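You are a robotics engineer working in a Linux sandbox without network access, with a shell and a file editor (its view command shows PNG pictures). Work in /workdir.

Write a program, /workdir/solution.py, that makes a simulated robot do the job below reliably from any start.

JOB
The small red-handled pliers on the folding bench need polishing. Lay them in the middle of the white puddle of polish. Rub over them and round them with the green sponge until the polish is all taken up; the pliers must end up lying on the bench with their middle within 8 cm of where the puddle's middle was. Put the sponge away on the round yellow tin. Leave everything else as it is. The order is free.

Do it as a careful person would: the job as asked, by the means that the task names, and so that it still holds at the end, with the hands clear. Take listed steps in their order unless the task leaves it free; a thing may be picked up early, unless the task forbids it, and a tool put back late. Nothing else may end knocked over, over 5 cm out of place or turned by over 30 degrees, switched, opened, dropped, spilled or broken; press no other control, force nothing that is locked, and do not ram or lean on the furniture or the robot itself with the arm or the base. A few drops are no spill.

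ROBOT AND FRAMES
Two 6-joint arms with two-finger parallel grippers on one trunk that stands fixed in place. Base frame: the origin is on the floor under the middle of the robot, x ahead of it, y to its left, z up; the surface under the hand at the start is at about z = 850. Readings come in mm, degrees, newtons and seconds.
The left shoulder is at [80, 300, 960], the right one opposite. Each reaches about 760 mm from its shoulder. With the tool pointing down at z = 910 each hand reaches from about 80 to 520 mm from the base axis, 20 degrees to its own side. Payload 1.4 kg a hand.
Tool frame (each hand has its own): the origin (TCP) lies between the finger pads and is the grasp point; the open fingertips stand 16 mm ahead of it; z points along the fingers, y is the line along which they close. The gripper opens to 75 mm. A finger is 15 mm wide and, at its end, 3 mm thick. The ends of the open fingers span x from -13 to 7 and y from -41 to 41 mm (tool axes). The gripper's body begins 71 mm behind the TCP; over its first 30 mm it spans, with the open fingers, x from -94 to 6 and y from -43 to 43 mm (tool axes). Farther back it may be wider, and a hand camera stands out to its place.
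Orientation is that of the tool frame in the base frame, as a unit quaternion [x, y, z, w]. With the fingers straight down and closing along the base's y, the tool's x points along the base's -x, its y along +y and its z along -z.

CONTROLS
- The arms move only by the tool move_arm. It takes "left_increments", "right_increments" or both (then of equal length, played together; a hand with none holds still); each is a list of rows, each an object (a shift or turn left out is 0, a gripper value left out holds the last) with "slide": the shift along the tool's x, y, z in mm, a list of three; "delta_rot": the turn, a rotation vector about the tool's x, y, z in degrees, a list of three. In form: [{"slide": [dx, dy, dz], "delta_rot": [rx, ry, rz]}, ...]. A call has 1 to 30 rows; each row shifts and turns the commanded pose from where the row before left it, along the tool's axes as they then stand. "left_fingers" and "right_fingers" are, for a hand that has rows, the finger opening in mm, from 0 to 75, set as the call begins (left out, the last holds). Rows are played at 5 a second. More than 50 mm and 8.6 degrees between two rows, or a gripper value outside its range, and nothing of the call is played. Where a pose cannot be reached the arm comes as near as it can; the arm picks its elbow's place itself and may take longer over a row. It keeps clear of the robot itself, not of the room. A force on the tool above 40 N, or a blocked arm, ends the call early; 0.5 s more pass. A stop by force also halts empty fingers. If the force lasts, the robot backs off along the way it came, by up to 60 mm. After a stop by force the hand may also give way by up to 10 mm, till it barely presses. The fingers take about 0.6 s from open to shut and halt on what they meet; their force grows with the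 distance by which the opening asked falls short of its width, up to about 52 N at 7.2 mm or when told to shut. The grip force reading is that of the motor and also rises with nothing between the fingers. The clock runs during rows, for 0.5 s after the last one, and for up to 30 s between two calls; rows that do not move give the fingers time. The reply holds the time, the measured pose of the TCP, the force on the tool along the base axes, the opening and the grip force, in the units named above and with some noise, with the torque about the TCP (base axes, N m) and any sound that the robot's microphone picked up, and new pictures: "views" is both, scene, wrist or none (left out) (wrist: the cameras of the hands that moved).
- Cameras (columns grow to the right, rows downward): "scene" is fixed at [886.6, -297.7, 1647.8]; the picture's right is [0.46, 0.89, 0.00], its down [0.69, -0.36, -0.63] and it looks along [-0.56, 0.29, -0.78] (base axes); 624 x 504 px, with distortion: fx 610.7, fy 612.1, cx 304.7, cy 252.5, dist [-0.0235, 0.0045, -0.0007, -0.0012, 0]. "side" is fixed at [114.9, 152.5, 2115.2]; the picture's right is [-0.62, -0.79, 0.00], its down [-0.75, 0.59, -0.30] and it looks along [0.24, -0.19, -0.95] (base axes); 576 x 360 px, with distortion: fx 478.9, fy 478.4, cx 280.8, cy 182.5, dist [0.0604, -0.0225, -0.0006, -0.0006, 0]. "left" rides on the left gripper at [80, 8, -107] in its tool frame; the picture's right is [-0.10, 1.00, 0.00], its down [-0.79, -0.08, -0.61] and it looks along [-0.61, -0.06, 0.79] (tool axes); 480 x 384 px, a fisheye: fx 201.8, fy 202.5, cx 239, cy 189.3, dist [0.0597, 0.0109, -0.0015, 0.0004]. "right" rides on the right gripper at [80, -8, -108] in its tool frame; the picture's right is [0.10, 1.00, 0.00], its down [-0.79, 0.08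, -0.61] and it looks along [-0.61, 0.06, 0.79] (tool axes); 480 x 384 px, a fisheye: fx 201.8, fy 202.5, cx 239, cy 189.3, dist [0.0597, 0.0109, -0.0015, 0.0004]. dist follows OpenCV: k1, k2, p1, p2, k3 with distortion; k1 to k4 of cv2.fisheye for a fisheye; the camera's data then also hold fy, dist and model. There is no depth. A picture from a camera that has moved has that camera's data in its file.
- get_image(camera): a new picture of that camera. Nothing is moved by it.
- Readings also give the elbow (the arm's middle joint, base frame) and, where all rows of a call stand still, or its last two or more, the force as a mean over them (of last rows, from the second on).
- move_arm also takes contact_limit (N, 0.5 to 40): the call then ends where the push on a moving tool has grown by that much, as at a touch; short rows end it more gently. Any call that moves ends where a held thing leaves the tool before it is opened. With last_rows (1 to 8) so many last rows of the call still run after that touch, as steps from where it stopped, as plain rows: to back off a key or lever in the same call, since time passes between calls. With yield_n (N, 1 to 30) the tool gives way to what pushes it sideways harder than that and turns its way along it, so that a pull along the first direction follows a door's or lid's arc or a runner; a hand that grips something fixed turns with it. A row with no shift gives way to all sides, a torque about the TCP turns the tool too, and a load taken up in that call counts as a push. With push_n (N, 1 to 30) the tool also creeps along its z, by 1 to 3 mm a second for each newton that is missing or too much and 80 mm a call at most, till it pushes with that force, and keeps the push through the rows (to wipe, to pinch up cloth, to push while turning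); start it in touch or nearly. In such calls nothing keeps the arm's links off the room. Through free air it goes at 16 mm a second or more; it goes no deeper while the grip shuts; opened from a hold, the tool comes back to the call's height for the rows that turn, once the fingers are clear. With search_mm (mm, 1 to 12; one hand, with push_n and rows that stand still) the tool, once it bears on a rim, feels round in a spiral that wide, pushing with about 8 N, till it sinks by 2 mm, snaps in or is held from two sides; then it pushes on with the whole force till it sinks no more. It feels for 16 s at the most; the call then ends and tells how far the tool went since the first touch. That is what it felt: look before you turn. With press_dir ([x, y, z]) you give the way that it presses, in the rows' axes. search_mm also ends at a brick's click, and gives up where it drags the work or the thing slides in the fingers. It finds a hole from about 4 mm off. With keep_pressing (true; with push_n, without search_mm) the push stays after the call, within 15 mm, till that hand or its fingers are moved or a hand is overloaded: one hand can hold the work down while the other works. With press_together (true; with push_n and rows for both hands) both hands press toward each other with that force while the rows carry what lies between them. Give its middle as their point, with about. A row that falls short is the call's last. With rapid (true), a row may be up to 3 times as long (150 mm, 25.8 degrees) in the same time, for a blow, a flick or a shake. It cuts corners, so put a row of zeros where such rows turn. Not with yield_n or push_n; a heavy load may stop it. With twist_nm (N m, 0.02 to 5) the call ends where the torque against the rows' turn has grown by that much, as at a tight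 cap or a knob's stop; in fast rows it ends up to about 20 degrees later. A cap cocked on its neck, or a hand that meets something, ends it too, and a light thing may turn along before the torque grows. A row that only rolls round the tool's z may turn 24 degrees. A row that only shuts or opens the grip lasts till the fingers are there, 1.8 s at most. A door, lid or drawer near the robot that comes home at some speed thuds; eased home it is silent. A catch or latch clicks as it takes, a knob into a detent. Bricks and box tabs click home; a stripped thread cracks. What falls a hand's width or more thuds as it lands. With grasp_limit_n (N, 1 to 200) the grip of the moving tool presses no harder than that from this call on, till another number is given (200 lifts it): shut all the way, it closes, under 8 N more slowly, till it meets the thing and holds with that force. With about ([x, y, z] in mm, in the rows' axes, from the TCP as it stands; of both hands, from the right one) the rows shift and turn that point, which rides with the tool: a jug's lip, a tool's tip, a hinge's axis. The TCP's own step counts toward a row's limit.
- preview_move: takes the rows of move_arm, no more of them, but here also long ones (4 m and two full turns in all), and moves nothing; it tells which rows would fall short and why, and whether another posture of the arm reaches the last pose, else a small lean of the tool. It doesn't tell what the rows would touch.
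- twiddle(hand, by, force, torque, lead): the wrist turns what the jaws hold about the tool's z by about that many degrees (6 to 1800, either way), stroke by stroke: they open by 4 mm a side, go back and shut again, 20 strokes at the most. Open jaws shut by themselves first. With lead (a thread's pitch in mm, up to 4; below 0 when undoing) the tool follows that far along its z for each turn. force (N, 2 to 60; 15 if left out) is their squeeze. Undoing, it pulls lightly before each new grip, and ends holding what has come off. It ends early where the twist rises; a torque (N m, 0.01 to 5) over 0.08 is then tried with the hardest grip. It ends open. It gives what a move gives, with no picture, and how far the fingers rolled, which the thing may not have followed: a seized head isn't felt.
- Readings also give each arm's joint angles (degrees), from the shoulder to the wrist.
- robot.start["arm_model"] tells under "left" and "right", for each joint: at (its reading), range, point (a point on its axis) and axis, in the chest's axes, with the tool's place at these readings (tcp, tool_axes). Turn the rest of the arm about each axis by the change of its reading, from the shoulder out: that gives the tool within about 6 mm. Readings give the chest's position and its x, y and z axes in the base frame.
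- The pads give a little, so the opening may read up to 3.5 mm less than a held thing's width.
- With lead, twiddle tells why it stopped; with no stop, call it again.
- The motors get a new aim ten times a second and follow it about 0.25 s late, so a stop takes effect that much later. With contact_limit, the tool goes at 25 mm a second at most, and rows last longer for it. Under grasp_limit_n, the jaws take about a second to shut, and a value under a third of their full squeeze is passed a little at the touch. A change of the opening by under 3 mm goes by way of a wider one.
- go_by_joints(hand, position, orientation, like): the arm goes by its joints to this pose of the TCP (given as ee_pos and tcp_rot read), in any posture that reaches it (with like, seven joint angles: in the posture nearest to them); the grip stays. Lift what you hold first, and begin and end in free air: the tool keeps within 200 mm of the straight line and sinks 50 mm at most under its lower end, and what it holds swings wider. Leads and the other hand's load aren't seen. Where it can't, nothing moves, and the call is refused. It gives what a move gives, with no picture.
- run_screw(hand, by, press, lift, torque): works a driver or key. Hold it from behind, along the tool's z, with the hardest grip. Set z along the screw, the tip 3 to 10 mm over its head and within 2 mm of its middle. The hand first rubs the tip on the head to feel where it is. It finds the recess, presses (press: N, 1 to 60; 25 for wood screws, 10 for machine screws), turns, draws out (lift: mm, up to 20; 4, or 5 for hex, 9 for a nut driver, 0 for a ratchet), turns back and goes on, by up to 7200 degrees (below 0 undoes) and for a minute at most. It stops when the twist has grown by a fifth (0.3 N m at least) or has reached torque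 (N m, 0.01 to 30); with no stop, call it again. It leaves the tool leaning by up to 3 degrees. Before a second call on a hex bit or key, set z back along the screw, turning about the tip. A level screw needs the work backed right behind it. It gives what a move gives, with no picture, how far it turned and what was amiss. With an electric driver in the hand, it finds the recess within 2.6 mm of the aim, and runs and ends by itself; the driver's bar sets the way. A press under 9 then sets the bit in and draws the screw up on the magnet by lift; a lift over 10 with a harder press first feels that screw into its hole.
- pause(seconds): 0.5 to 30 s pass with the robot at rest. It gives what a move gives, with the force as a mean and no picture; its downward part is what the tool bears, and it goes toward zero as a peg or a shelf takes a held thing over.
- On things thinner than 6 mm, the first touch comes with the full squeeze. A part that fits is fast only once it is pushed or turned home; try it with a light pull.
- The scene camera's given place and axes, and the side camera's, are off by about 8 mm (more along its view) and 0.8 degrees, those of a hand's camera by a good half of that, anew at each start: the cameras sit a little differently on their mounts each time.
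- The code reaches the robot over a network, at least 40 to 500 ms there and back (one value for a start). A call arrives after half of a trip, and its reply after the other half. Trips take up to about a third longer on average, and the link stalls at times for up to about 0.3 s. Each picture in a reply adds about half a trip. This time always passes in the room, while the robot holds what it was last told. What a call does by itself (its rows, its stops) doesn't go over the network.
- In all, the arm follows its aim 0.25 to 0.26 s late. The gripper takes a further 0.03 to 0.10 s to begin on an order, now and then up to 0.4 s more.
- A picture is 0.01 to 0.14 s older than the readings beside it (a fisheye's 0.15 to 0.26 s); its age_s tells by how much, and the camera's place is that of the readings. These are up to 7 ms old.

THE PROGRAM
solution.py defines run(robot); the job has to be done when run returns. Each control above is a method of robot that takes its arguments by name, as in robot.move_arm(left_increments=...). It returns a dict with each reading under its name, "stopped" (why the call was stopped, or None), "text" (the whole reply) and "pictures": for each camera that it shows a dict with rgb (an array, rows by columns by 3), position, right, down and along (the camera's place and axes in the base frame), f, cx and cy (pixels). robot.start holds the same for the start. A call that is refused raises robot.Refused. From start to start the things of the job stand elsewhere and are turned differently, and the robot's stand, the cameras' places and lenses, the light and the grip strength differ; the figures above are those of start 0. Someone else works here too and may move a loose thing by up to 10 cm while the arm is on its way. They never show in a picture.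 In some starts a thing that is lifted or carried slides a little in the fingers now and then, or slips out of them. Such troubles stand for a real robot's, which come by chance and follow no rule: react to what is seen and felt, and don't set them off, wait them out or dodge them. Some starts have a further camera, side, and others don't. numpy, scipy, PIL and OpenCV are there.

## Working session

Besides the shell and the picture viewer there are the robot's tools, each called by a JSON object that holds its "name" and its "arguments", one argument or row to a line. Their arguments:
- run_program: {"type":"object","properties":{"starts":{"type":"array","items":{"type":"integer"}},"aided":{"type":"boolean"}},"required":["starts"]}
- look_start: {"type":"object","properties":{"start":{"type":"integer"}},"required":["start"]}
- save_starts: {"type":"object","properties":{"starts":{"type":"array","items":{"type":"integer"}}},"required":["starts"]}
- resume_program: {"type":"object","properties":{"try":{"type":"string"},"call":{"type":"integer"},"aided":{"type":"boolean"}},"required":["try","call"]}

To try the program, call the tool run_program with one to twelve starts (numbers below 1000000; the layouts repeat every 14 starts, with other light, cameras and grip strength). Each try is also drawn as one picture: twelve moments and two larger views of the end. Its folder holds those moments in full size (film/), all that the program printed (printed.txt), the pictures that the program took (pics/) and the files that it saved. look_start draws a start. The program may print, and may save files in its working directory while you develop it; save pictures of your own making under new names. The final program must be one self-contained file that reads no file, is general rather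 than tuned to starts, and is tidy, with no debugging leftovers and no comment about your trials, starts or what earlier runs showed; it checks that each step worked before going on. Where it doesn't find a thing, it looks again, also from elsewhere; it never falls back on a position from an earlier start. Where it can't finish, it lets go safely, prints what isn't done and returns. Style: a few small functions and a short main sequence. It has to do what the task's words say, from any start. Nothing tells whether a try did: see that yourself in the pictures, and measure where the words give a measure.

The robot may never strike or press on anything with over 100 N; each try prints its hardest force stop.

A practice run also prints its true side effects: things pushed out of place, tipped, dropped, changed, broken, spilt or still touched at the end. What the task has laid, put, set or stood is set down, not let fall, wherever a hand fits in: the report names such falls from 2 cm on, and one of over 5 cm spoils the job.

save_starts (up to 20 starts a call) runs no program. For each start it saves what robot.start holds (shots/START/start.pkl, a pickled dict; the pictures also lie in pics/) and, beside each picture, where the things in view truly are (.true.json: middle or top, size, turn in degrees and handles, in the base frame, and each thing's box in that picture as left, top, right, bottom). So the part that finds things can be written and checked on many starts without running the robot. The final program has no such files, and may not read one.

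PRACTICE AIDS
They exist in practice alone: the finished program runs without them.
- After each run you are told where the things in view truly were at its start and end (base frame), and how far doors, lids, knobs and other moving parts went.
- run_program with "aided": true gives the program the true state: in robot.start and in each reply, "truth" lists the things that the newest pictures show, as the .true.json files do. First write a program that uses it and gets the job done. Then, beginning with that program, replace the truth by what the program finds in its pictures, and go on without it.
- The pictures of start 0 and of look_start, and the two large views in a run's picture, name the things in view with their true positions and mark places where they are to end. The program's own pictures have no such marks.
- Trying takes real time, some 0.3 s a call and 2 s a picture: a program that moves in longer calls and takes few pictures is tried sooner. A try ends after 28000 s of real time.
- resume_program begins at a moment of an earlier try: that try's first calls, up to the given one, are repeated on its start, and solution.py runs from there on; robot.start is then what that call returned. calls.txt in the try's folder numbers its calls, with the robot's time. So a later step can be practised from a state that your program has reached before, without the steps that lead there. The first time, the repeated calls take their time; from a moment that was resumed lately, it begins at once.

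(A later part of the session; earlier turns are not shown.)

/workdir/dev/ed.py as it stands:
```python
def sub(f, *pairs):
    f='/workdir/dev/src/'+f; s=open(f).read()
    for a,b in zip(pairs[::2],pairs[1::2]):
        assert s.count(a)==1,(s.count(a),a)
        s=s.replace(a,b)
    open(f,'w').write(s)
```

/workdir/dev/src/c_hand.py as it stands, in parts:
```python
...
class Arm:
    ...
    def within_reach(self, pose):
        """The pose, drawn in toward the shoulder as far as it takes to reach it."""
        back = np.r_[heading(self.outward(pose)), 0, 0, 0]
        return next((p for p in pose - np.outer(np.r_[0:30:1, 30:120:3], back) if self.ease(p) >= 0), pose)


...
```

```bash
cd /workdir/dev; cat src/d_job.py
```

```text
# ---------------------------------------------------------------- the job

FIXED = "scene", "side"  # of these cameras, the one that looks down more steeply is trusted first
TRAVEL = BENCH + 115  # an empty hand passes over everything near at this height
CARRY = 50  # the sponge passes over the pliers and the tin with its underside this high
BESIDE = SPONGE_SIZE[1] / 2 + 20  # its middle comes down this far from the side of the pliers
STEADYING = Grip(66, 7, 0, 45), Grip(-50, 7, 180, 45)  # at the ends of the handles, or at the head


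def strokes(along, lanes):
    """A path that goes once to and fro about a place along the way, in each lane across it."""
    return [(along + end, lane) for lane in lanes for end in (30, -30)]


class Job:
    """The holder is the hand on the side of the pliers, the rubber the one on the side of the sponge."""

    def __init__(self, robot):
        self.robot = robot
        self.rubber, self.holder = Hand(robot, "left"), Hand(robot, "right")
        self.rubber.other, self.holder.other = self.holder, self.rubber
        steepness = {name: -pic["along"][2] for name, pic in robot.start["pictures"].items() if name in FIXED}
        self.cameras = {name: np.zeros(3) for name in sorted(steepness, key=steepness.get, reverse=True)}
        self.sponge_untouched = self.polish_covered = True
        self.rounds = iter(range(14))  # of wiping, over all attempts

    # ------------------------------------------------------------ looking

    def picture(self, camera):
        pic = self.robot.get_image(camera=camera)["pictures"][camera]
        return dict(pic, position=pic["position"] + self.cameras[camera])

    def park(self, hand):
        pose = np.r_[at(hand.base, TRAVEL + 20) + [220, 0, 0], 0, 10, 0]
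        if not np.allclose(hand.aim, pose):
            hand.rise(TRAVEL, pose)

    def hover(self, hand, pose, within):
        """Bring an empty hand to a pose, passing over the things on the way."""
        if apart(hand.aim, pose) > 70 or abs(wrap(hand.aim[3] - pose[3])) > 30:
            hand.rise(TRAVEL, raised(pose, max(0, TRAVEL - pose[2])))
        hand.settle(pose, within, speed=100)

    def locate(self, find, name):
        """Find a thing with the fixed cameras or else, from above the bench, with a free hand's."""
        for camera in self.cameras:
            if (found := find(self.picture(camera))) is not None:
                return found
        for hand in (h for h in (self.holder, self.rubber) if not h.holds):
            inward = -np.sign(hand.base[1])
            for turn, out in ((20, 400), (40, 470), (0, 470), (20, 520)):
                place = at(hand.base, TRAVEL + 20) + out * heading(inward * turn)
                hand.rise(TRAVEL, np.r_[place, inward * turn, 25, 0])
                if (found := find(hand.look())) is not None:
                    break
            self.park(hand)
            if found is not None:
                return found
        raise Failed(f"the {name} cannot be seen")

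    def look_closely(self, hand, pose, within, find, name):
        """Find a thing with a hand's camera from a pose or else, for a wider view, steeply from higher up."""
        for viewpoint in (pose, np.r_[pose[:2], TRAVEL, pose[3], 15, 0]):
            self.hover(hand, viewpoint, within)
            if (found := find(hand.look())) is not None:
                return found
        raise Failed(f"the {hand.side} hand does not find the {name}")

    def agree(self, hand, seen, middle, find, name):
        """Set a hand's readings right by where it sees a located thing, unless that has been moved since."""
        if apart(seen, middle) > 28:
            self.park(hand)
            if apart(self.locate(find, name)[0], middle) > 12:
                raise Failed(f"someone has moved the {name}")
        hand.correct(middle - seen)

    def survey(self):
        """Make the fixed cameras agree, find the things and share out the hands."""
        self.park(self.holder)
        self.park(self.rubber)
        pics = [self.picture(camera) for camera in self.cameras]
        for find, camera in product((find_puddle, find_tin), list(self.cameras)[1:]):
            first, second = map(find, pics)
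            if first is not None and second is not None and apart(first, second) < 80:
                self.cameras[camera] += first - second
                break
        self.puddle, self.tin = self.locate(find_puddle, "puddle"), self.locate(find_tin, "tin")
        pliers, sponge = self.locate(find_pliers, "pliers")[0], self.locate(find_sponge, "sponge")[0]
        if (pliers[1] - sponge[1]) * self.holder.base[1] < 0:
            self.holder, self.rubber = self.rubber, self.holder
        self.room = find_room(pics, (sponge, self.puddle))
        self.choose_way()

    def choose_way(self):
        """The way for the pliers to lie and the sponge to go, so that each hand reaches well past the puddle."""
        def axes(way):
            return np.array([heading(way), heading(way + 90 * np.sign(self.rubber.base[1]))])

        def ease(way):
            return min(self.holder.ease(Grip(25, 15, 0, 40).pose(self.puddle + 40 * axes(way)[1], way)),
                       self.rubber.ease(Grip(6, 24, 0, 45).pose(self.puddle - 55 * axes(way)[1], way)))

        self.way = max(np.linspace(self.rubber.outward(self.puddle), self.holder.outward(self.puddle), 20), key=ease)
        self.axes = axes(self.way)
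        self.slant = self.rubber.outward(self.puddle) - self.way
        self.crosswise = self.way + self.slant + 80 * np.sign(self.rubber.base[1])

    def places(self, points):
        """Points of the bench as places by the puddle: along the way, and across it toward the rubber's side."""
        return (points[..., :2] - self.puddle[:2]) @ self.axes[:, :2].T

    def flanks(self, pliers):
        """The place of the pliers' middle, and the lanes for the sponge on their far and near sides."""
        across = self.places(np.vstack(pliers_parts(*pliers)))[:, 1]
        return self.places(pliers[0]), across.min() - BESIDE, across.max() + BESIDE

    # ------------------------------------------------------------ the pliers

    def plan_pliers(self, middle, yaw, spread, goal, line):
        """The hand, the grip and the yaw with which the pliers are best taken and laid along a line at a goal."""
        def cost(plan):
            hand, grip, way = plan
            laid = grip.pose(at(goal, middle[2] + 20), way)
            ease = min(hand.ease(grip.pose(middle, yaw)), hand.ease(laid))
            return (25 * (hand is self.rubber) + 2 * abs(grip.lean) + 0.3 * abs(grip.pitch - 20) - 0.3 * grip.back
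                    - min(ease, 25) - 10 * min(ease, 0))

        backs = np.clip(35 - 2 * spread, -15, (25, 10))  # spread handles are taken nearer the hinge
        grips = [Grip(back, 7, *angles) for back in backs
                 for angles in product((0, 180), (0, 10, 20, 30, 40, 45), (0, 4, -4, 8, -8))]
        hands = [hand for hand in (self.holder, self.rubber) if not hand.holds]
        return min(product(hands, grips, (line, line + 180)), key=cost)

    def take_pliers(self, hand, grip, middle, yaw, spread):
        for height in (70, 42, 42, 42):
            find = partial(find_pliers, expected=(middle, yaw, spread))
            found = self.look_closely(hand, raised(grip.pose(middle, yaw), height), 8, find, "pliers")
            if abs(wrap(found[1] - yaw)) > 30:
                raise Failed("the pliers do not lie as they were seen")
            self.agree(hand, found[0], middle, find_pliers, "pliers")
            yaw = found[1]
            if height < 50 and apart(found[0], middle) < 12:
                break
        pose = grip.pose(middle, yaw)
        self.hover(hand, raised(pose, 27), 3)
        hand.touch_down(pose[:3], press=10)
        hand.fingers(0)
        if not (14 if grip.back < -30 else 25) < hand.width < 62:
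            raise Failed("the fingers did not close on the whole width of the pliers")
        hand.holds, hand.grip = "pliers", grip._replace(above=hand.tcp[2] - middle[2])

    def let_go(self, hand):
        hand.holds = None
        hand.fingers(75)
        hand.rise(hand.tcp[2] + 65)

    def lay_pliers(self, line, across=0, within=15, askew=20):
        """Lay the pliers along a line, so far across from the puddle's middle, if need be; tell how they lie."""
        goal = self.puddle + across * self.axes[1]
        for again in range(4):
            middle, yaw, spread = self.locate(find_pliers, "pliers")
            if apart(middle, goal) < within + 3 * again and max(abs(wrap(yaw - line, 180)), 4 * spread) <= askew:
                return middle, yaw, spread
            hand, grip, way = self.plan_pliers(middle, yaw, spread, goal, line)
            self.take_pliers(hand, grip, middle, yaw, spread)
            pose = hand.within_reach(hand.grip.pose(at(goal, middle[2]), way))
            hand.rise(pose[2] + 45)
            hand.settle(raised(pose, 36), 15, speed=120)
            hand.touch_down(pose[:3], press=7)
            self.let_go(hand)
            self.park(hand)
        raise Failed("the pliers do not stay in the puddle")

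    def lay_in_puddle(self):
        self.lay_pliers(self.crosswise)

    def centre_pliers(self):
        self.lay_pliers(self.way, within=52, askew=90)

    # ------------------------------------------------------------ the sponge

    def find_sponge(self, pic):
        """The sponge, on the bench or on the tin."""
        found = find_sponge(pic, TIN_HEIGHT)
        return found if found is not None and apart(found[0], self.tin) < TIN_RADIUS + 5 else find_sponge(pic)

    def plan_sponge(self, middle, yaw):
        """A grip, and which way round, with which the sponge stays flat at the puddle and on the tin."""
        hand, beyond = self.rubber, self.puddle - 55 * self.axes[1]

        def cost(plan):
            grip, way = plan
            poses = (raised(grip.pose(middle, way), 30), grip.pose(at(beyond, middle[2]), self.way),
                     grip.pose(at(self.tin, middle[2] + TIN_HEIGHT), hand.outward(self.tin)))
            eases = np.array([hand.ease(pose) for pose in poses])
            camera_room = sample(self.room, poses[0][:3] - 135 * heading(way))[0]
            return (0.4 * grip.pitch + 0.3 * grip.back - 0.3 * min(camera_room, 40)
                    - np.minimum(eases, (12, 28, 25)).sum() - 10 * min(eases[0] - 3, 0))

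        grips = [Grip(back, 8, 0, pitch) for back, pitch in product((6, 14, 20), (35, 40, 45, 49))]
        return min(product(grips, (yaw, yaw + 180)), key=cost)

    def take_sponge(self):
        """Take the sponge, unless it is held. At first it lies flat, and so shows how the hand droops."""
        hand = self.rubber
        if hand.holds:
            return
        middle, yaw, _ = self.locate(self.find_sponge, "sponge")
        grip, yaw = self.plan_sponge(middle, yaw)
        for height in (75, 35, 33, 33, 33):
            viewpoint = raised(grip.pose(middle, yaw), height)
            found = self.look_closely(hand, viewpoint, height / 10, self.find_sponge, "sponge")
            if self.sponge_untouched:
                hand.level(found[2])
            else:
                middle = at(middle, max(found[0][2], middle[2] - 4))
            self.agree(hand, found[0], middle, self.find_sponge, "sponge")
            yaw += wrap(found[1] - yaw, 180)
            if height < 50 and apart(grip.pose(middle, yaw), hand.tcp) < 5 and abs(wrap(yaw - hand.aim[3])) < 3:
                break
        pose = grip.pose(middle, yaw)
        self.hover(hand, raised(pose, 27), 3)
        for height in (20, 10, 0):
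            hand.shift(pose[:3] + height * UP - hand.tcp)
        hand.fingers(28)
        if not hand.feels():
            raise Failed("the fingers did not close on the sponge")
        hand.holds, hand.grip = "sponge", grip._replace(above=hand.tcp[2] - middle[2])
        self.sponge_untouched = False
        self.draw_sponge_back()

    def sponge_over(self, place, height, turn=0.0):
        """The rubber's pose with the sponge's underside at a height over a place by the puddle."""
        middle = self.puddle + place @ self.axes + (height + SPONGE_SIZE[2] / 2) * UP
        return self.rubber.grip.pose(middle, self.way + turn)

    def draw_sponge_back(self, aside=240):
        """Hold the sponge low over the bench, out of the way of the cameras and of the other hand."""
        place = self.places(self.puddle + [-70, aside * np.sign(self.rubber.base[1]), 0])
        pose = self.sponge_over(place, CARRY, self.slant)
        self.rubber.rise(pose[2], pose)

    def rub(self, path, height=0.0, press=13, turn=0.0):
        """Press the sponge down at the first place of a path, draw it along the path and lift it."""
        hand = self.rubber
        poses = np.array([self.sponge_over(place, height, turn) for place in path])
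        hand.move(self.sponge_over(path[0], CARRY, turn))
        hand.touch_down(hand.within_reach(poses[0])[:3], press)
        poses[:, 2] = hand.aim[2]
        hand.move(*poses[1:], self.sponge_over(path[-1], CARRY, turn), speed=60)

    def rub_over(self):
        """The holder steadies one end of the pliers while the sponge rubs the other, then turns them along the way."""
        hand = self.holder
        self.take_sponge()
        middle, yaw, spread = self.lay_pliers(self.crosswise, within=30)
        grip = STEADYING[int(abs(wrap(yaw - self.crosswise)) > 90)]
        self.take_pliers(hand, grip, middle, yaw, spread)
        stroke = self.places(grip.pose(middle, yaw)[:3] + np.outer((112, 178), heading(yaw + grip.turn)))
        for _ in range(5):
            self.rub(stroke, PLIERS_HEIGHT, press=6, turn=self.slant)
        self.draw_sponge_back()
        hand.move(hand.grip.pose(at(self.puddle, middle[2]), self.way + grip.turn), speed=40)
        self.let_go(hand)
        self.park(hand)

    def rub_round(self):
        """Rub along the far side of the pliers, in circles on their middle, and close along their near side."""
        self.take_sponge()
        middle, far, _ = self.flanks(self.lay_pliers(self.way, within=30, askew=25))
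        self.rub([(0, far), *strokes(-5, [far + 12] * 2), (0, far)])
        self.rub([middle, *(middle + 16 * heading(a)[:2] for a in range(0, 720, 60)), middle], PLIERS_HEIGHT, press=6)
        self.draw_sponge_back()
        middle, _, near = self.flanks(self.locate(find_pliers, "pliers"))
        abreast = np.clip(middle[0], -30, 30)
        self.rub([(abreast, max(near, 45)), (abreast, -15), *strokes(-5, (-7, 3, 15, 3))])

    def polish_left(self, spot):
        """Look closely at a spot and from afar at all round it: the places where polish shows, and the pliers."""
        self.rubber.move(self.sponge_over(spot + (45, 0), CARRY))
        close = self.rubber.look()
        self.draw_sponge_back()
        pliers = self.locate(find_pliers, "pliers")
        area = (abs(self.places(GRID) - (0, -20)) < (100, 90)).all(-1)
        metal = np.any([apart(GRID, point) < 28 for point in pliers_parts(*pliers)[1]], axis=0)
        pics = (close, *map(self.picture, self.cameras))
        return self.places(np.vstack([find_polish(pic, area, metal) for pic in pics])), pliers

    def wipe_up(self):
        """Rub beside the pliers till no polish has shown twice running. They are lifted off what they cover."""
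        self.take_sponge()
        spot, clean = np.array([0, -20]), 0
        for _ in self.rounds:
            left, pliers = self.polish_left(spot)
            middle, far, near = self.flanks(pliers)
            clean = 0 if len(left) or self.polish_covered else clean + 1
            if clean == 2:
                return
            if len(left):
                spot = left[apart(left, left[abs(left[:, 1] - middle[1]).argmax()]) < 50].mean(0)
            elif self.polish_covered:
                spot = middle + (0, 12)
            if far + 25 < spot[1] < near - 25:
                self.polish_covered = True
                across = np.clip(spot[1] - np.copysign(76, spot[1]), -50, 50)
                middle, far, near = self.flanks(self.lay_pliers(self.way, across))
                self.polish_covered = False
            lanes = spot[1] + np.array([0, 12, -12, 0])
            lanes = np.maximum(lanes, near - 10) if spot[1] > middle[1] else np.minimum(lanes, far + 10)
            self.rub([(spot[0], lanes[0]), *strokes(spot[0], lanes)])
        print("Not done: polish still shows on the bench.")

    def follow_tin(self, within=150):
        """Note where the tin is now, if a fixed camera shows it."""
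        shown = (find_tin(self.picture(camera)) for camera in self.cameras)
        self.tin = next((tin for tin in shown if tin is not None and apart(tin, self.tin) < within), self.tin)

    def approach_tin(self):
        """Bring the sponge beside the tin, and tell where the rubber sees the lid or else where other cameras do."""
        hand = self.rubber
        for _ in range(3):
            pose = hand.grip.pose(at(self.tin, BENCH + CARRY + SPONGE_SIZE[2] / 2), hand.outward(self.tin))
            hand.move(pose - np.r_[90 * heading(pose[3] + 90 * np.sign(hand.base[1])), 0, 0, 0])
            if (seen := find_tin_closely(hand.look())) is not None:
                if apart(seen, self.tin) < 28:
                    self.follow_tin(within=40)
                    return seen
                self.tin = seen
            self.draw_sponge_back()
            self.follow_tin()
        return self.locate(find_tin, "tin") if seen is None else seen

    def put_sponge_away(self):
        hand = self.rubber
        self.take_sponge()
        tin = self.approach_tin()
        pose = hand.within_reach(hand.grip.pose(tin + SPONGE_SIZE[2] / 2 * UP, hand.outward(tin)))
        hand.settle(raised(pose, 24), 5)
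        hand.touch_down(pose[:3], press=4)
        self.let_go(hand)
        self.check_sponge(find_sponge(hand.look(), TIN_HEIGHT))

    def check_sponge(self, closely):
        """The sponge has to lie level, and over the middle of the tin wherever that is now."""
        self.park(self.rubber)
        self.follow_tin()
        tipped = closely is not None and closely[2][2, 2] < np.cos(np.radians(10))
        if tipped or apart(self.locate(self.find_sponge, "sponge")[0], self.tin) > 24:
            raise Failed("the sponge does not lie on the middle of the tin")

    # ------------------------------------------------------------ trouble

    def retire(self, hand):
        """Set down what the hand holds where it is, let go and park."""
        if hand.holds:
            rest = BENCH + hand.grip.above + (SPONGE_SIZE[2] if hand.holds == "sponge" else PLIERS_HEIGHT) / 2
            if hand.tcp[2] > rest + 3:
                hand.touch_down(at(hand.tcp, rest), press=6)
        if hand.width < 73:
            self.let_go(hand)
        self.park(hand)

    def stand_back(self):
        """Clear the place of work: the sponge stays in the hand, anything else is let go."""
        for hand in (self.rubber, self.holder):
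            if hand.holds == "sponge":
                self.draw_sponge_back(aside=270)
            else:
                self.retire(hand)

    def attempt(self, step, *arguments, tries=7):
        """Carry out a step. When it goes wrong, clear the place and begin anew, at times with the other camera."""
        for again in range(tries):
            if again in (3, 5):
                self.cameras = dict(reversed(self.cameras.items()))
            try:
                if again:
                    self.stand_back()
                step(*arguments)
                return True
            except (Failed, self.robot.Refused) as trouble:
                print(f"Trouble: {trouble}.")
        return False


def run(robot):
    job = Job(robot)
    if not job.attempt(job.survey, tries=2):
        print("Not done: nothing was moved, since the things were not found.")
        return
    for step, what in ((job.lay_in_puddle, "laying the pliers in the puddle"),
                       (job.rub_over, "rubbing over the pliers"),
                       (job.rub_round, "rubbing round the pliers"),
                       (job.wipe_up, "taking up all the polish"),
                       (job.put_sponge_away, "putting the sponge on the tin"),
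                       (job.centre_pliers, "leaving the pliers where the puddle was")):
        if not job.attempt(step):
            print(f"Not done: {what}.")
    for hand in (job.rubber, job.holder):
        job.attempt(job.retire, hand)
```

```bash
cd /workdir/dev; cat lg.sh; ls ../runs 2>/dev/null | tail -3; ls .. ; cat logger.py; cat x_drop.py
```

```text
#!/bin/bash
# lg.sh RUN START grep-v-pattern width
grep -v "${3:-move \|settle \|park}" /workdir/runs/$(printf %03d $1)_start$2/log.txt | python3 -c "
import sys,re
for l in sys.stdin:
    l=re.sub(r'^(\d+)/\d+/\d+',r'\1',l.rstrip())
    l=re.sub(r'-?\d+\.\d*',lambda m:str(int(round(float(m[0])))),l)
    l=re.sub(' +',' ',l).replace('[ ','[').replace(' ]',']').replace(' -> None |','').replace(', ',' ').replace(' w 75 sq 0','')
    if ' correct ' in l: l=l.split(' aim')[0]
    print(l[:${4:-170}])
" 2>/dev/null
030_start33
030_start34
030_start35
__pycache__
dev
my
pics
runs
shots
solution.py
start0


# ======== development logger
import time as _time, pickle as _pickle
np.set_printoptions(suppress=True, precision=1, linewidth=220)
_S = {"depth": 0, "t0": _time.time(), "t": 0, "truth": {}, "log": open("log.txt", "w"), "pic": "", "last": {}}
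def _fmt(x):
    if isinstance(x, Hand): return x.side
    if isinstance(x, Job) or callable(x): return ""
    if isinstance(x, dict): return "<%s>" % x.get("tag", "")
    if isinstance(x, np.ndarray):
        if x.shape == (3, 3): return "rot" + str(Rot.from_matrix(x).as_rotvec(degrees=True))
        if x.dtype == bool: return "cells%d" % x.sum()
        return str(x) if x.size < 9 else "n%d at %s" % (len(x), x.mean(0))
    if isinstance(x, (tuple, list)): return "(" + ",".join(_fmt(y) for y in x[:8]) + ")"
    if isinstance(x, float): return "%.1f" % x
    return str(x)[:60]
def _say(s):
    _S["log"].write("%d/%d/%d %s%s\n" % (_S.get("n", 0), _S["t"], _time.time() - _S["t0"], "  " * _S["depth"], s)); _S["log"].flush()
def _traced(f, name, enter):
    def g(*a, **k):
        args = " ".join(_fmt(x) for x in a)
        if enter: _say(name + " " + args); _S["depth"] += 1
        try: r = f(*a, **k)
        except Exception as e:
            if not getattr(e, "said", 0): _say("!! %s: %s" % (name, e)); e.said = 1
            raise
        finally:
            if enter: _S["depth"] -= 1
        if a and isinstance(a[0], Hand):
            h = a[0]; _say("%s %s -> %s | aim %s lag %s w %.1f sq %.1f F %s%s" % (name, args if name != "move" else h.side, _fmt(r), h.aim, h.tcp - h.aim[:3], h.width, h.squeeze, _S["last"].get(h.side + "_contact_force"), " cam %s" % h.camera_offset if name == "look" else ""))
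        elif r is not None or not enter: _say("%s %s -> %s" % (name, "" if enter else args, _fmt(r)))
        return r
    g.__name__ = name
    return g
for _n in [n for n in globals() if n.startswith("find_") and n not in ("find_fingertips", "find_room", "find_solid")]: globals()[_n] = _traced(globals()[_n], _n, False)
for _n in [n for n, v in vars(Job).items() if callable(v) and n not in ("__init__", "picture", "places", "sponge_over", "hover", "agree", "locate", "attempt")]: setattr(Job, _n, _traced(getattr(Job, _n), _n, not _n.startswith(("find", "plan"))))
for _n in ("settle", "touch_down", "fingers", "look", "move", "correct"): setattr(Hand, _n, _traced(getattr(Hand, _n), _n, False))
_td = Hand.touch_down
def _touch(self, *a, **k):
    _td(self, *a, **k)
    if "truth" in self.robot.start: self.robot.get_image(camera="scene")
Hand.touch_down = _touch
_lk = Hand.look
def _look(self):
    p = _lk(self); self.robot.pics[p["tag"]] = p; return p
Hand.look = _look
class _Spy:
    def __init__(self, robot): self._r = robot; self.start = robot.start; self.Refused = robot.Refused; self.n = 0; self.pics = {}
    def __getattr__(self, name):
        def call(**k):
            r = getattr(self._r, name)(**k); self.n += 1; _S["n"] = self.n
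            if "time_s" in r:
                _S["t"] = r["time_s"]; _S["last"] = r
                for s in ("left", "right"):
                    if np.linalg.norm(r[s + "_contact_force"]) > 22: _say("!! force %s %s" % (s, r[s + "_contact_force"]))
            for l in r["text"].split("\n"):
                if "short by" in l or not l.startswith(("left", "right", "chest", "time_s", "taken", "stops so far")) and l.strip(): _say("!! text (call %d): %s" % (self.n, l[:200]))
            for c, p in r.get("pictures", {}).items():
                p["tag"] = "%d_%s" % (self.n, c); self.pics[p["tag"]] = p
            for o in r.get("truth", []):
                if o["name"] in ("pliers", "sponge", "wax tin"):
                    s = "%s %s" % (o["centre"], [o.get(k) for k in ("yaw", "tilt", "top_z") if k in o])
                    if _S["truth"].get(o["name"]) != s: _S["truth"][o["name"]] = s; _say("   TRUE %s %s" % (o["name"], s))
            return r
        return call
_run = run
def run(robot):
    spy = _Spy(robot)
    try:
        _run(spy)
        for c in ("scene", "side"):
            if c in robot.start["pictures"]: spy.get_image(camera=c)
    finally:
        _pickle.dump({t: dict(p, rgb=cv2.imencode(".png", p["rgb"])[1]) for t, p in spy.pics.items()}, open("pics.pkl", "wb"))

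_D = {"n": 0}
def _drop(job):
    h = job.rubber; _say("DROP"); h.fingers(75); h.fingers(28)
def _case(job):
    x = [o for o in job.robot.start["truth"] if o["name"] == "wax tin"][0]["centre"]
    return {(613, 244): 0, (613, 130): 1, (569, 119): 2, (515, 200): 3, (545, 241): 4, (684, 131): 5}.get((round(x[0]), round(x[1])))
_rub = Job.rub
def _rub2(self, path, height=0.0, press=13, turn=0.0):
    _D["n"] += 1; c = _case(self)
    if (c, _D["n"]) in ((1, 2), (2, 7), (4, 8)):
        self.rubber.move(self.sponge_over(np.array(path[0]) - (0, 20 * (c == 4)), CARRY, turn)); _drop(self)
    if (c, _D["n"]) == (3, 6): _drop(self)
    return _rub(self, path, height, press, turn)
Job.rub = _rub2
_at = Job.approach_tin
def _at2(self):
    r = _at(self)
    if _case(self) == 5 and not _D.get("t"):
        _D["t"] = 1; self.rubber.shift([10, 40, 0]); _drop(self)
    return r
Job.approach_tin = _at2
```

```bash
cd /workdir/dev; ./lg.sh 30 35 "park\|settle " 170 | sed -n '/DROP/,$p' | head -90
```

```text
176 DROP
177 TRUE sponge [666 78 878] [906]
177 fingers left 75 aim [661 81 925 -15 49 0] lag [1 2 -13] F [8 -3 0]
178 TRUE sponge [666 79 878] [905]
178 fingers left 28 aim [661 81 925 -15 49 0] lag [0 2 -13] w 28 sq 0 F [8 -3 0]
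179 TRUE sponge [671 105 884] [901]
179 !! move: the sponge slipped out of the left hand
179 stand_back
179 retire left
179 let_go left
180 TRUE sponge [667 95 884] [912]
180 fingers left 75 aim [666 123 917 -16 49 0] lag [3 -2 -3] F [6 -1 2]
181 TRUE sponge [665 88 884] [917]
181 move left aim [669 122 979 -16 49 0] lag [2 1 2] F [-8 1 -2]
182 move left aim [281 292 985 0 10 0] lag [2 3 -3] F [0 0 0]
182 retire right
182 put_sponge_away
182 take_sponge
183 find_sponge <183_side> 18 -> ([673 81 884],-22,rot[0 0 0])
183 find_sponge <183_side> -> ([681 83 866],-22,rot[0 0 0])
183 find_sponge <183_side> -> ([681 83 866],-22,rot[0 0 0])
183 plan_sponge [681 83 866] -22 -> ((20,8,0,49,0),-22)
183 look_closely left [662 90 949 -22 49 0] 8 sponge
184 move left aim [662 90 965 -22 49 0] lag [2 4 3] F [-8 2 -1]
185 move left aim [662 90 949 -22 49 0] lag [2 4 -3] F [6 -2 2]
186 look left -> <186_left> | aim [662 90 949 -22 49 0] lag [2 4 -3] F [4 0 2] cam [6 4 -6]
186 find_sponge <186_left> 18 -> None
186 find_sponge <186_left> -> None
186 find_sponge <186_left> -> None
187 !! text (call 187): left hand out of reach approached as far as the arm can: row 18 (row 18: the arm can't take that pose from this posture; short by 14 mm and 0 degr
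188 !! text (call 188): left hand out of reach approached as far as the arm can: row 25 (row 25: joint 4 at its end (1 is at the shoulder); short by 9 mm and 0 degrees)
189 !! text (call 189): left hand out of reach approached as far as the arm can: row 24 (row 24: joint 4 at its end (1 is at the shoulder); short by 3 mm and 0 degrees)
189 !! move: the left hand was out of reach
189 stand_back
189 retire left
191 move left aim [281 292 985 0 10 0] lag [5 0 -2] F [3 -1 2]
191 retire right
192 move right aim [289 -314 985 0 10 0] lag [0 0 0] F [3 1 2]
192 put_sponge_away
192 take_sponge
193 find_sponge <193_side> 18 -> ([673 81 884],158,rot[0 0 0])
193 find_sponge <193_side> -> ([680 83 866],158,rot[0 0 0])
193 find_sponge <193_side> -> ([680 83 866],158,rot[0 0 0])
193 plan_sponge [680 83 866] 158 -> ((20,8,0,49,0),338)
193 look_closely left [662 90 949 338 49 0] 8 sponge
194 move left aim [661 91 965 -22 49 0] lag [0 0 -2] F [-1 1 0]
195 move left aim [662 90 949 -22 49 0] lag [0 0 -1] F [0 0 2]
196 look left -> <196_left> | aim [662 90 949 -22 49 0] lag [0 0 -1] F [1 0 1] cam [6 4 -6]
196 find_sponge <196_left> 18 -> None
196 find_sponge <196_left> -> None
196 find_sponge <196_left> -> None
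197 !! text (call 197): left hand out of reach approached as far as the arm can: row 11 (row 11: the arm can't take that pose from this posture; short by 8 mm and 0 degre
197 !! move: the left hand was out of reach
197 stand_back
197 retire left
199 move left aim [281 292 985 0 10 0] lag [7 0 -2] F [3 -2 1]
199 retire right
200 move right aim [289 -314 985 0 10 0] lag [0 0 0] F [1 0 0]
200 put_sponge_away
200 take_sponge
201 find_sponge <201_scene> 18 -> ([667 84 884],-22,rot[0 0 0])
201 find_sponge <201_scene> -> ([661 101 866],-20,rot[1 0 0])
201 find_sponge <201_scene> -> ([661 101 866],-20,rot[1 0 0])
201 plan_sponge [661 101 866] -20 -> ((20,8,0,49,0),-20)
201 look_closely left [642 108 949 -20 49 0] 8 sponge
202 move left aim [642 108 965 -20 49 0] lag [-1 1 -1] F [-6 2 -2]
203 move left aim [642 108 949 -20 49 0] lag [0 0 3] F [0 0 1]
204 look left -> <204_left> | aim [642 108 949 -20 49 0] lag [0 0 3] F [1 0 2] cam [6 4 -6]
204 find_sponge <204_left> 18 -> None
204 find_sponge <204_left> -> None
204 find_sponge <204_left> -> None
205 !! text (call 205): left hand out of reach approached as far as the arm can: row 16 (row 16: the arm can't take that pose from this posture; short by 8 mm and 0 degre
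205 !! move: the left hand was out of reach
205 stand_back
205 retire left
207 move left aim [281 292 985 0 10 0] lag [3 -1 1] F [3 -1 2]
207 retire right
208 move right aim [289 -314 985 0 10 0] lag [-1 0 0] F [2 0 1]
208 put_sponge_away
208 take_sponge
209 find_sponge <209_scene> 18 -> ([667 84 884],-22,rot[0 0 0])
209 find_sponge <209_scene> -> ([661 101 866],-20,rot[1 0 0])
209 find_sponge <209_scene> -> ([661 101 866],-20,rot[1 0 0])
209 plan_sponge [661 101 866] -20 -> ((20,8,0,49,0),-20)
209 look_closely left [642 108 949 -20 49 0] 8 sponge
210 move left aim [642 108 965 -20 49 0] lag [-2 2 -5] F [-6 2 -2]
211 move left aim [642 108 949 -20 49 0] lag [1 1 1] F [0 0 2]
212 look left -> <212_left> | aim [642 108 949 -20 49 0] lag [1 1 1] F [0 0 3] cam [6 4 -6]
212 find_sponge <212_left> 18 -> None
212 find_sponge <212_left> -> None
```

```bash
cd /workdir/dev; cp -r src src_v5; cat ed.py; cat > /tmp/e.py <<'EOF'
from ed import sub
sub("src/c_hand.py", "np.r_[0:30:1, 30:120:3]", "np.r_[0:30:1, 30:210:3]")
sub("src/d_job.py", "np.cos(np.radians(10))", "np.cos(np.radians(15))")
EOF
PYTHONPATH=. python3 /tmp/e.py; diff -r src src_v5
```

```text
def sub(f, *pairs):
    f='/workdir/dev/src/'+f; s=open(f).read()
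    for a,b in zip(pairs[::2],pairs[1::2]):
        assert s.count(a)==1,(s.count(a),a)
        s=s.replace(a,b)
    open(f,'w').write(s)Traceback (most recent call last):
  File "/tmp/e.py", line 2, in <module>
    sub("src/c_hand.py", "np.r_[0:30:1, 30:120:3]", "np.r_[0:30:1, 30:210:3]")
    ~~~^^^^^^^^^^^^^^^^^^^^^^^^^^^^^^^^^^^^^^^^^^^^^^^^^^^^^^^^^^^^^^^^^^^^^^^
  File "/workdir/dev/ed.py", line 2, in sub
    f='/workdir/dev/src/'+f; s=open(f).read()
                               ~~~~^^^
FileNotFoundError: [Errno 2] No such file or directory: '/workdir/dev/src/src/c_hand.py'
```

```bash
cd /workdir/dev; cat > /tmp/e.py <<'EOF'
from ed import sub
sub("c_hand.py", "np.r_[0:30:1, 30:120:3]", "np.r_[0:30:1, 30:210:3]")
sub("d_job.py", "np.cos(np.radians(10))", "np.cos(np.radians(15))")
EOF
PYTHONPATH=. python3 /tmp/e.py; diff -r src src_v5; ./mk.sh final; awk 'length>120' ../solution.py; wc ../solution.py; python3 -m pyflakes ../solution.py 2>&1 | head; python3 -m pycodestyle --max-line-length=120 ../solution.py 2>&1 | head; ls ../runs/030_start29 ../runs/030_start29/film; ls ../runs/030_start29/pics | tail -8; cat ends.py lib2.py
```

```text
diff -r src/c_hand.py src_v5/c_hand.py
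59c59
<         return next((p for p in pose - np.outer(np.r_[0:30:1, 30:210:3], back) if self.ease(p) >= 0), pose)
---
>         return next((p for p in pose - np.outer(np.r_[0:30:1, 30:120:3], back) if self.ease(p) >= 0), pose)
diff -r src/d_job.py src_v5/d_job.py
348c348
<         tipped = closely is not None and closely[2][2, 2] < np.cos(np.radians(15))
---
>         tipped = closely is not None and closely[2][2, 2] < np.cos(np.radians(10))
  943  5859 47577 ../solution.py
python3.13: No module named pyflakes
python3.13: No module named pycodestyle
../runs/030_start29:
calls.txt
film
film.png
log.txt
pics
pics.pkl
printed.txt
solution.py

../runs/030_start29/film:
00_0s.png
01_18s.png
02_45s.png
03_72s.png
04_93s.png
05_108s.png
06_135s.png
07_164s.png
08_205s.png
09_241s.png
10_299s.png
11_328s.png
198_side.json
198_side.png
199_side.json
199_side.png
200_scene.json
200_scene.png
201_side.json
201_side.png
from lib2 import *
ims=[];lab=[]
for d in [d for n in sys.argv[1:] for d in sorted(glob.glob(f'/workdir/runs/{int(n):03d}_start*'))]:
    s=int(d.split('start')[1]); P=runpics(d.split('/')[-1][:3],s)
    x,y={0:(570,-160),8:(570,-10),9:(520,40)}.get(s%14,(520,-60) if s%14 in (3,4,5,10,13) else (520,-10))
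    k=[k for k in P if k.endswith('scene')][-1]
    ims.append(ortho(P[k],850,x-110,x+110,y-150,y+100,0.85)); lab.append(d.split('/')[-1])
sheet(ims,5,'/workdir/my/a.png',lab)
import glob,json,os,sys,time,pickle
for f in sorted(glob.glob('/workdir/dev/src/*.py')): exec(compile(open(f).read(),f,'exec'))
from sheet import load, sheet
from tr import truth
from base import ortho
np.set_printoptions(suppress=True,precision=1,linewidth=200)
def rp(f):
    p=json.load(open(f[:-4]+'.json')); p={k:(np.array(v) if isinstance(v,list) else v) for k,v in p.items()}; p['rgb']=cv2.imread(f)[...,::-1].copy(); return p
def spy(fn,*a):
    loc={}
    def prof(frame,ev,arg):
        if ev=='return' and frame.f_code is fn.__code__: loc.update(frame.f_locals)
    sys.setprofile(prof)
    try: r=fn(*a)
    finally: sys.setprofile(None)
    return r,loc
def rundir(n,s='*'): return sorted(glob.glob(f'/workdir/runs/{int(n):03d}_start{s}'))[-1]
def runpics(n,s='*'):
    P=pickle.load(open(rundir(n,s)+'/pics.pkl','rb'))
    return {t:dict(p,rgb=cv2.imdecode(p['rgb'],1)) for t,p in P.items()}
```

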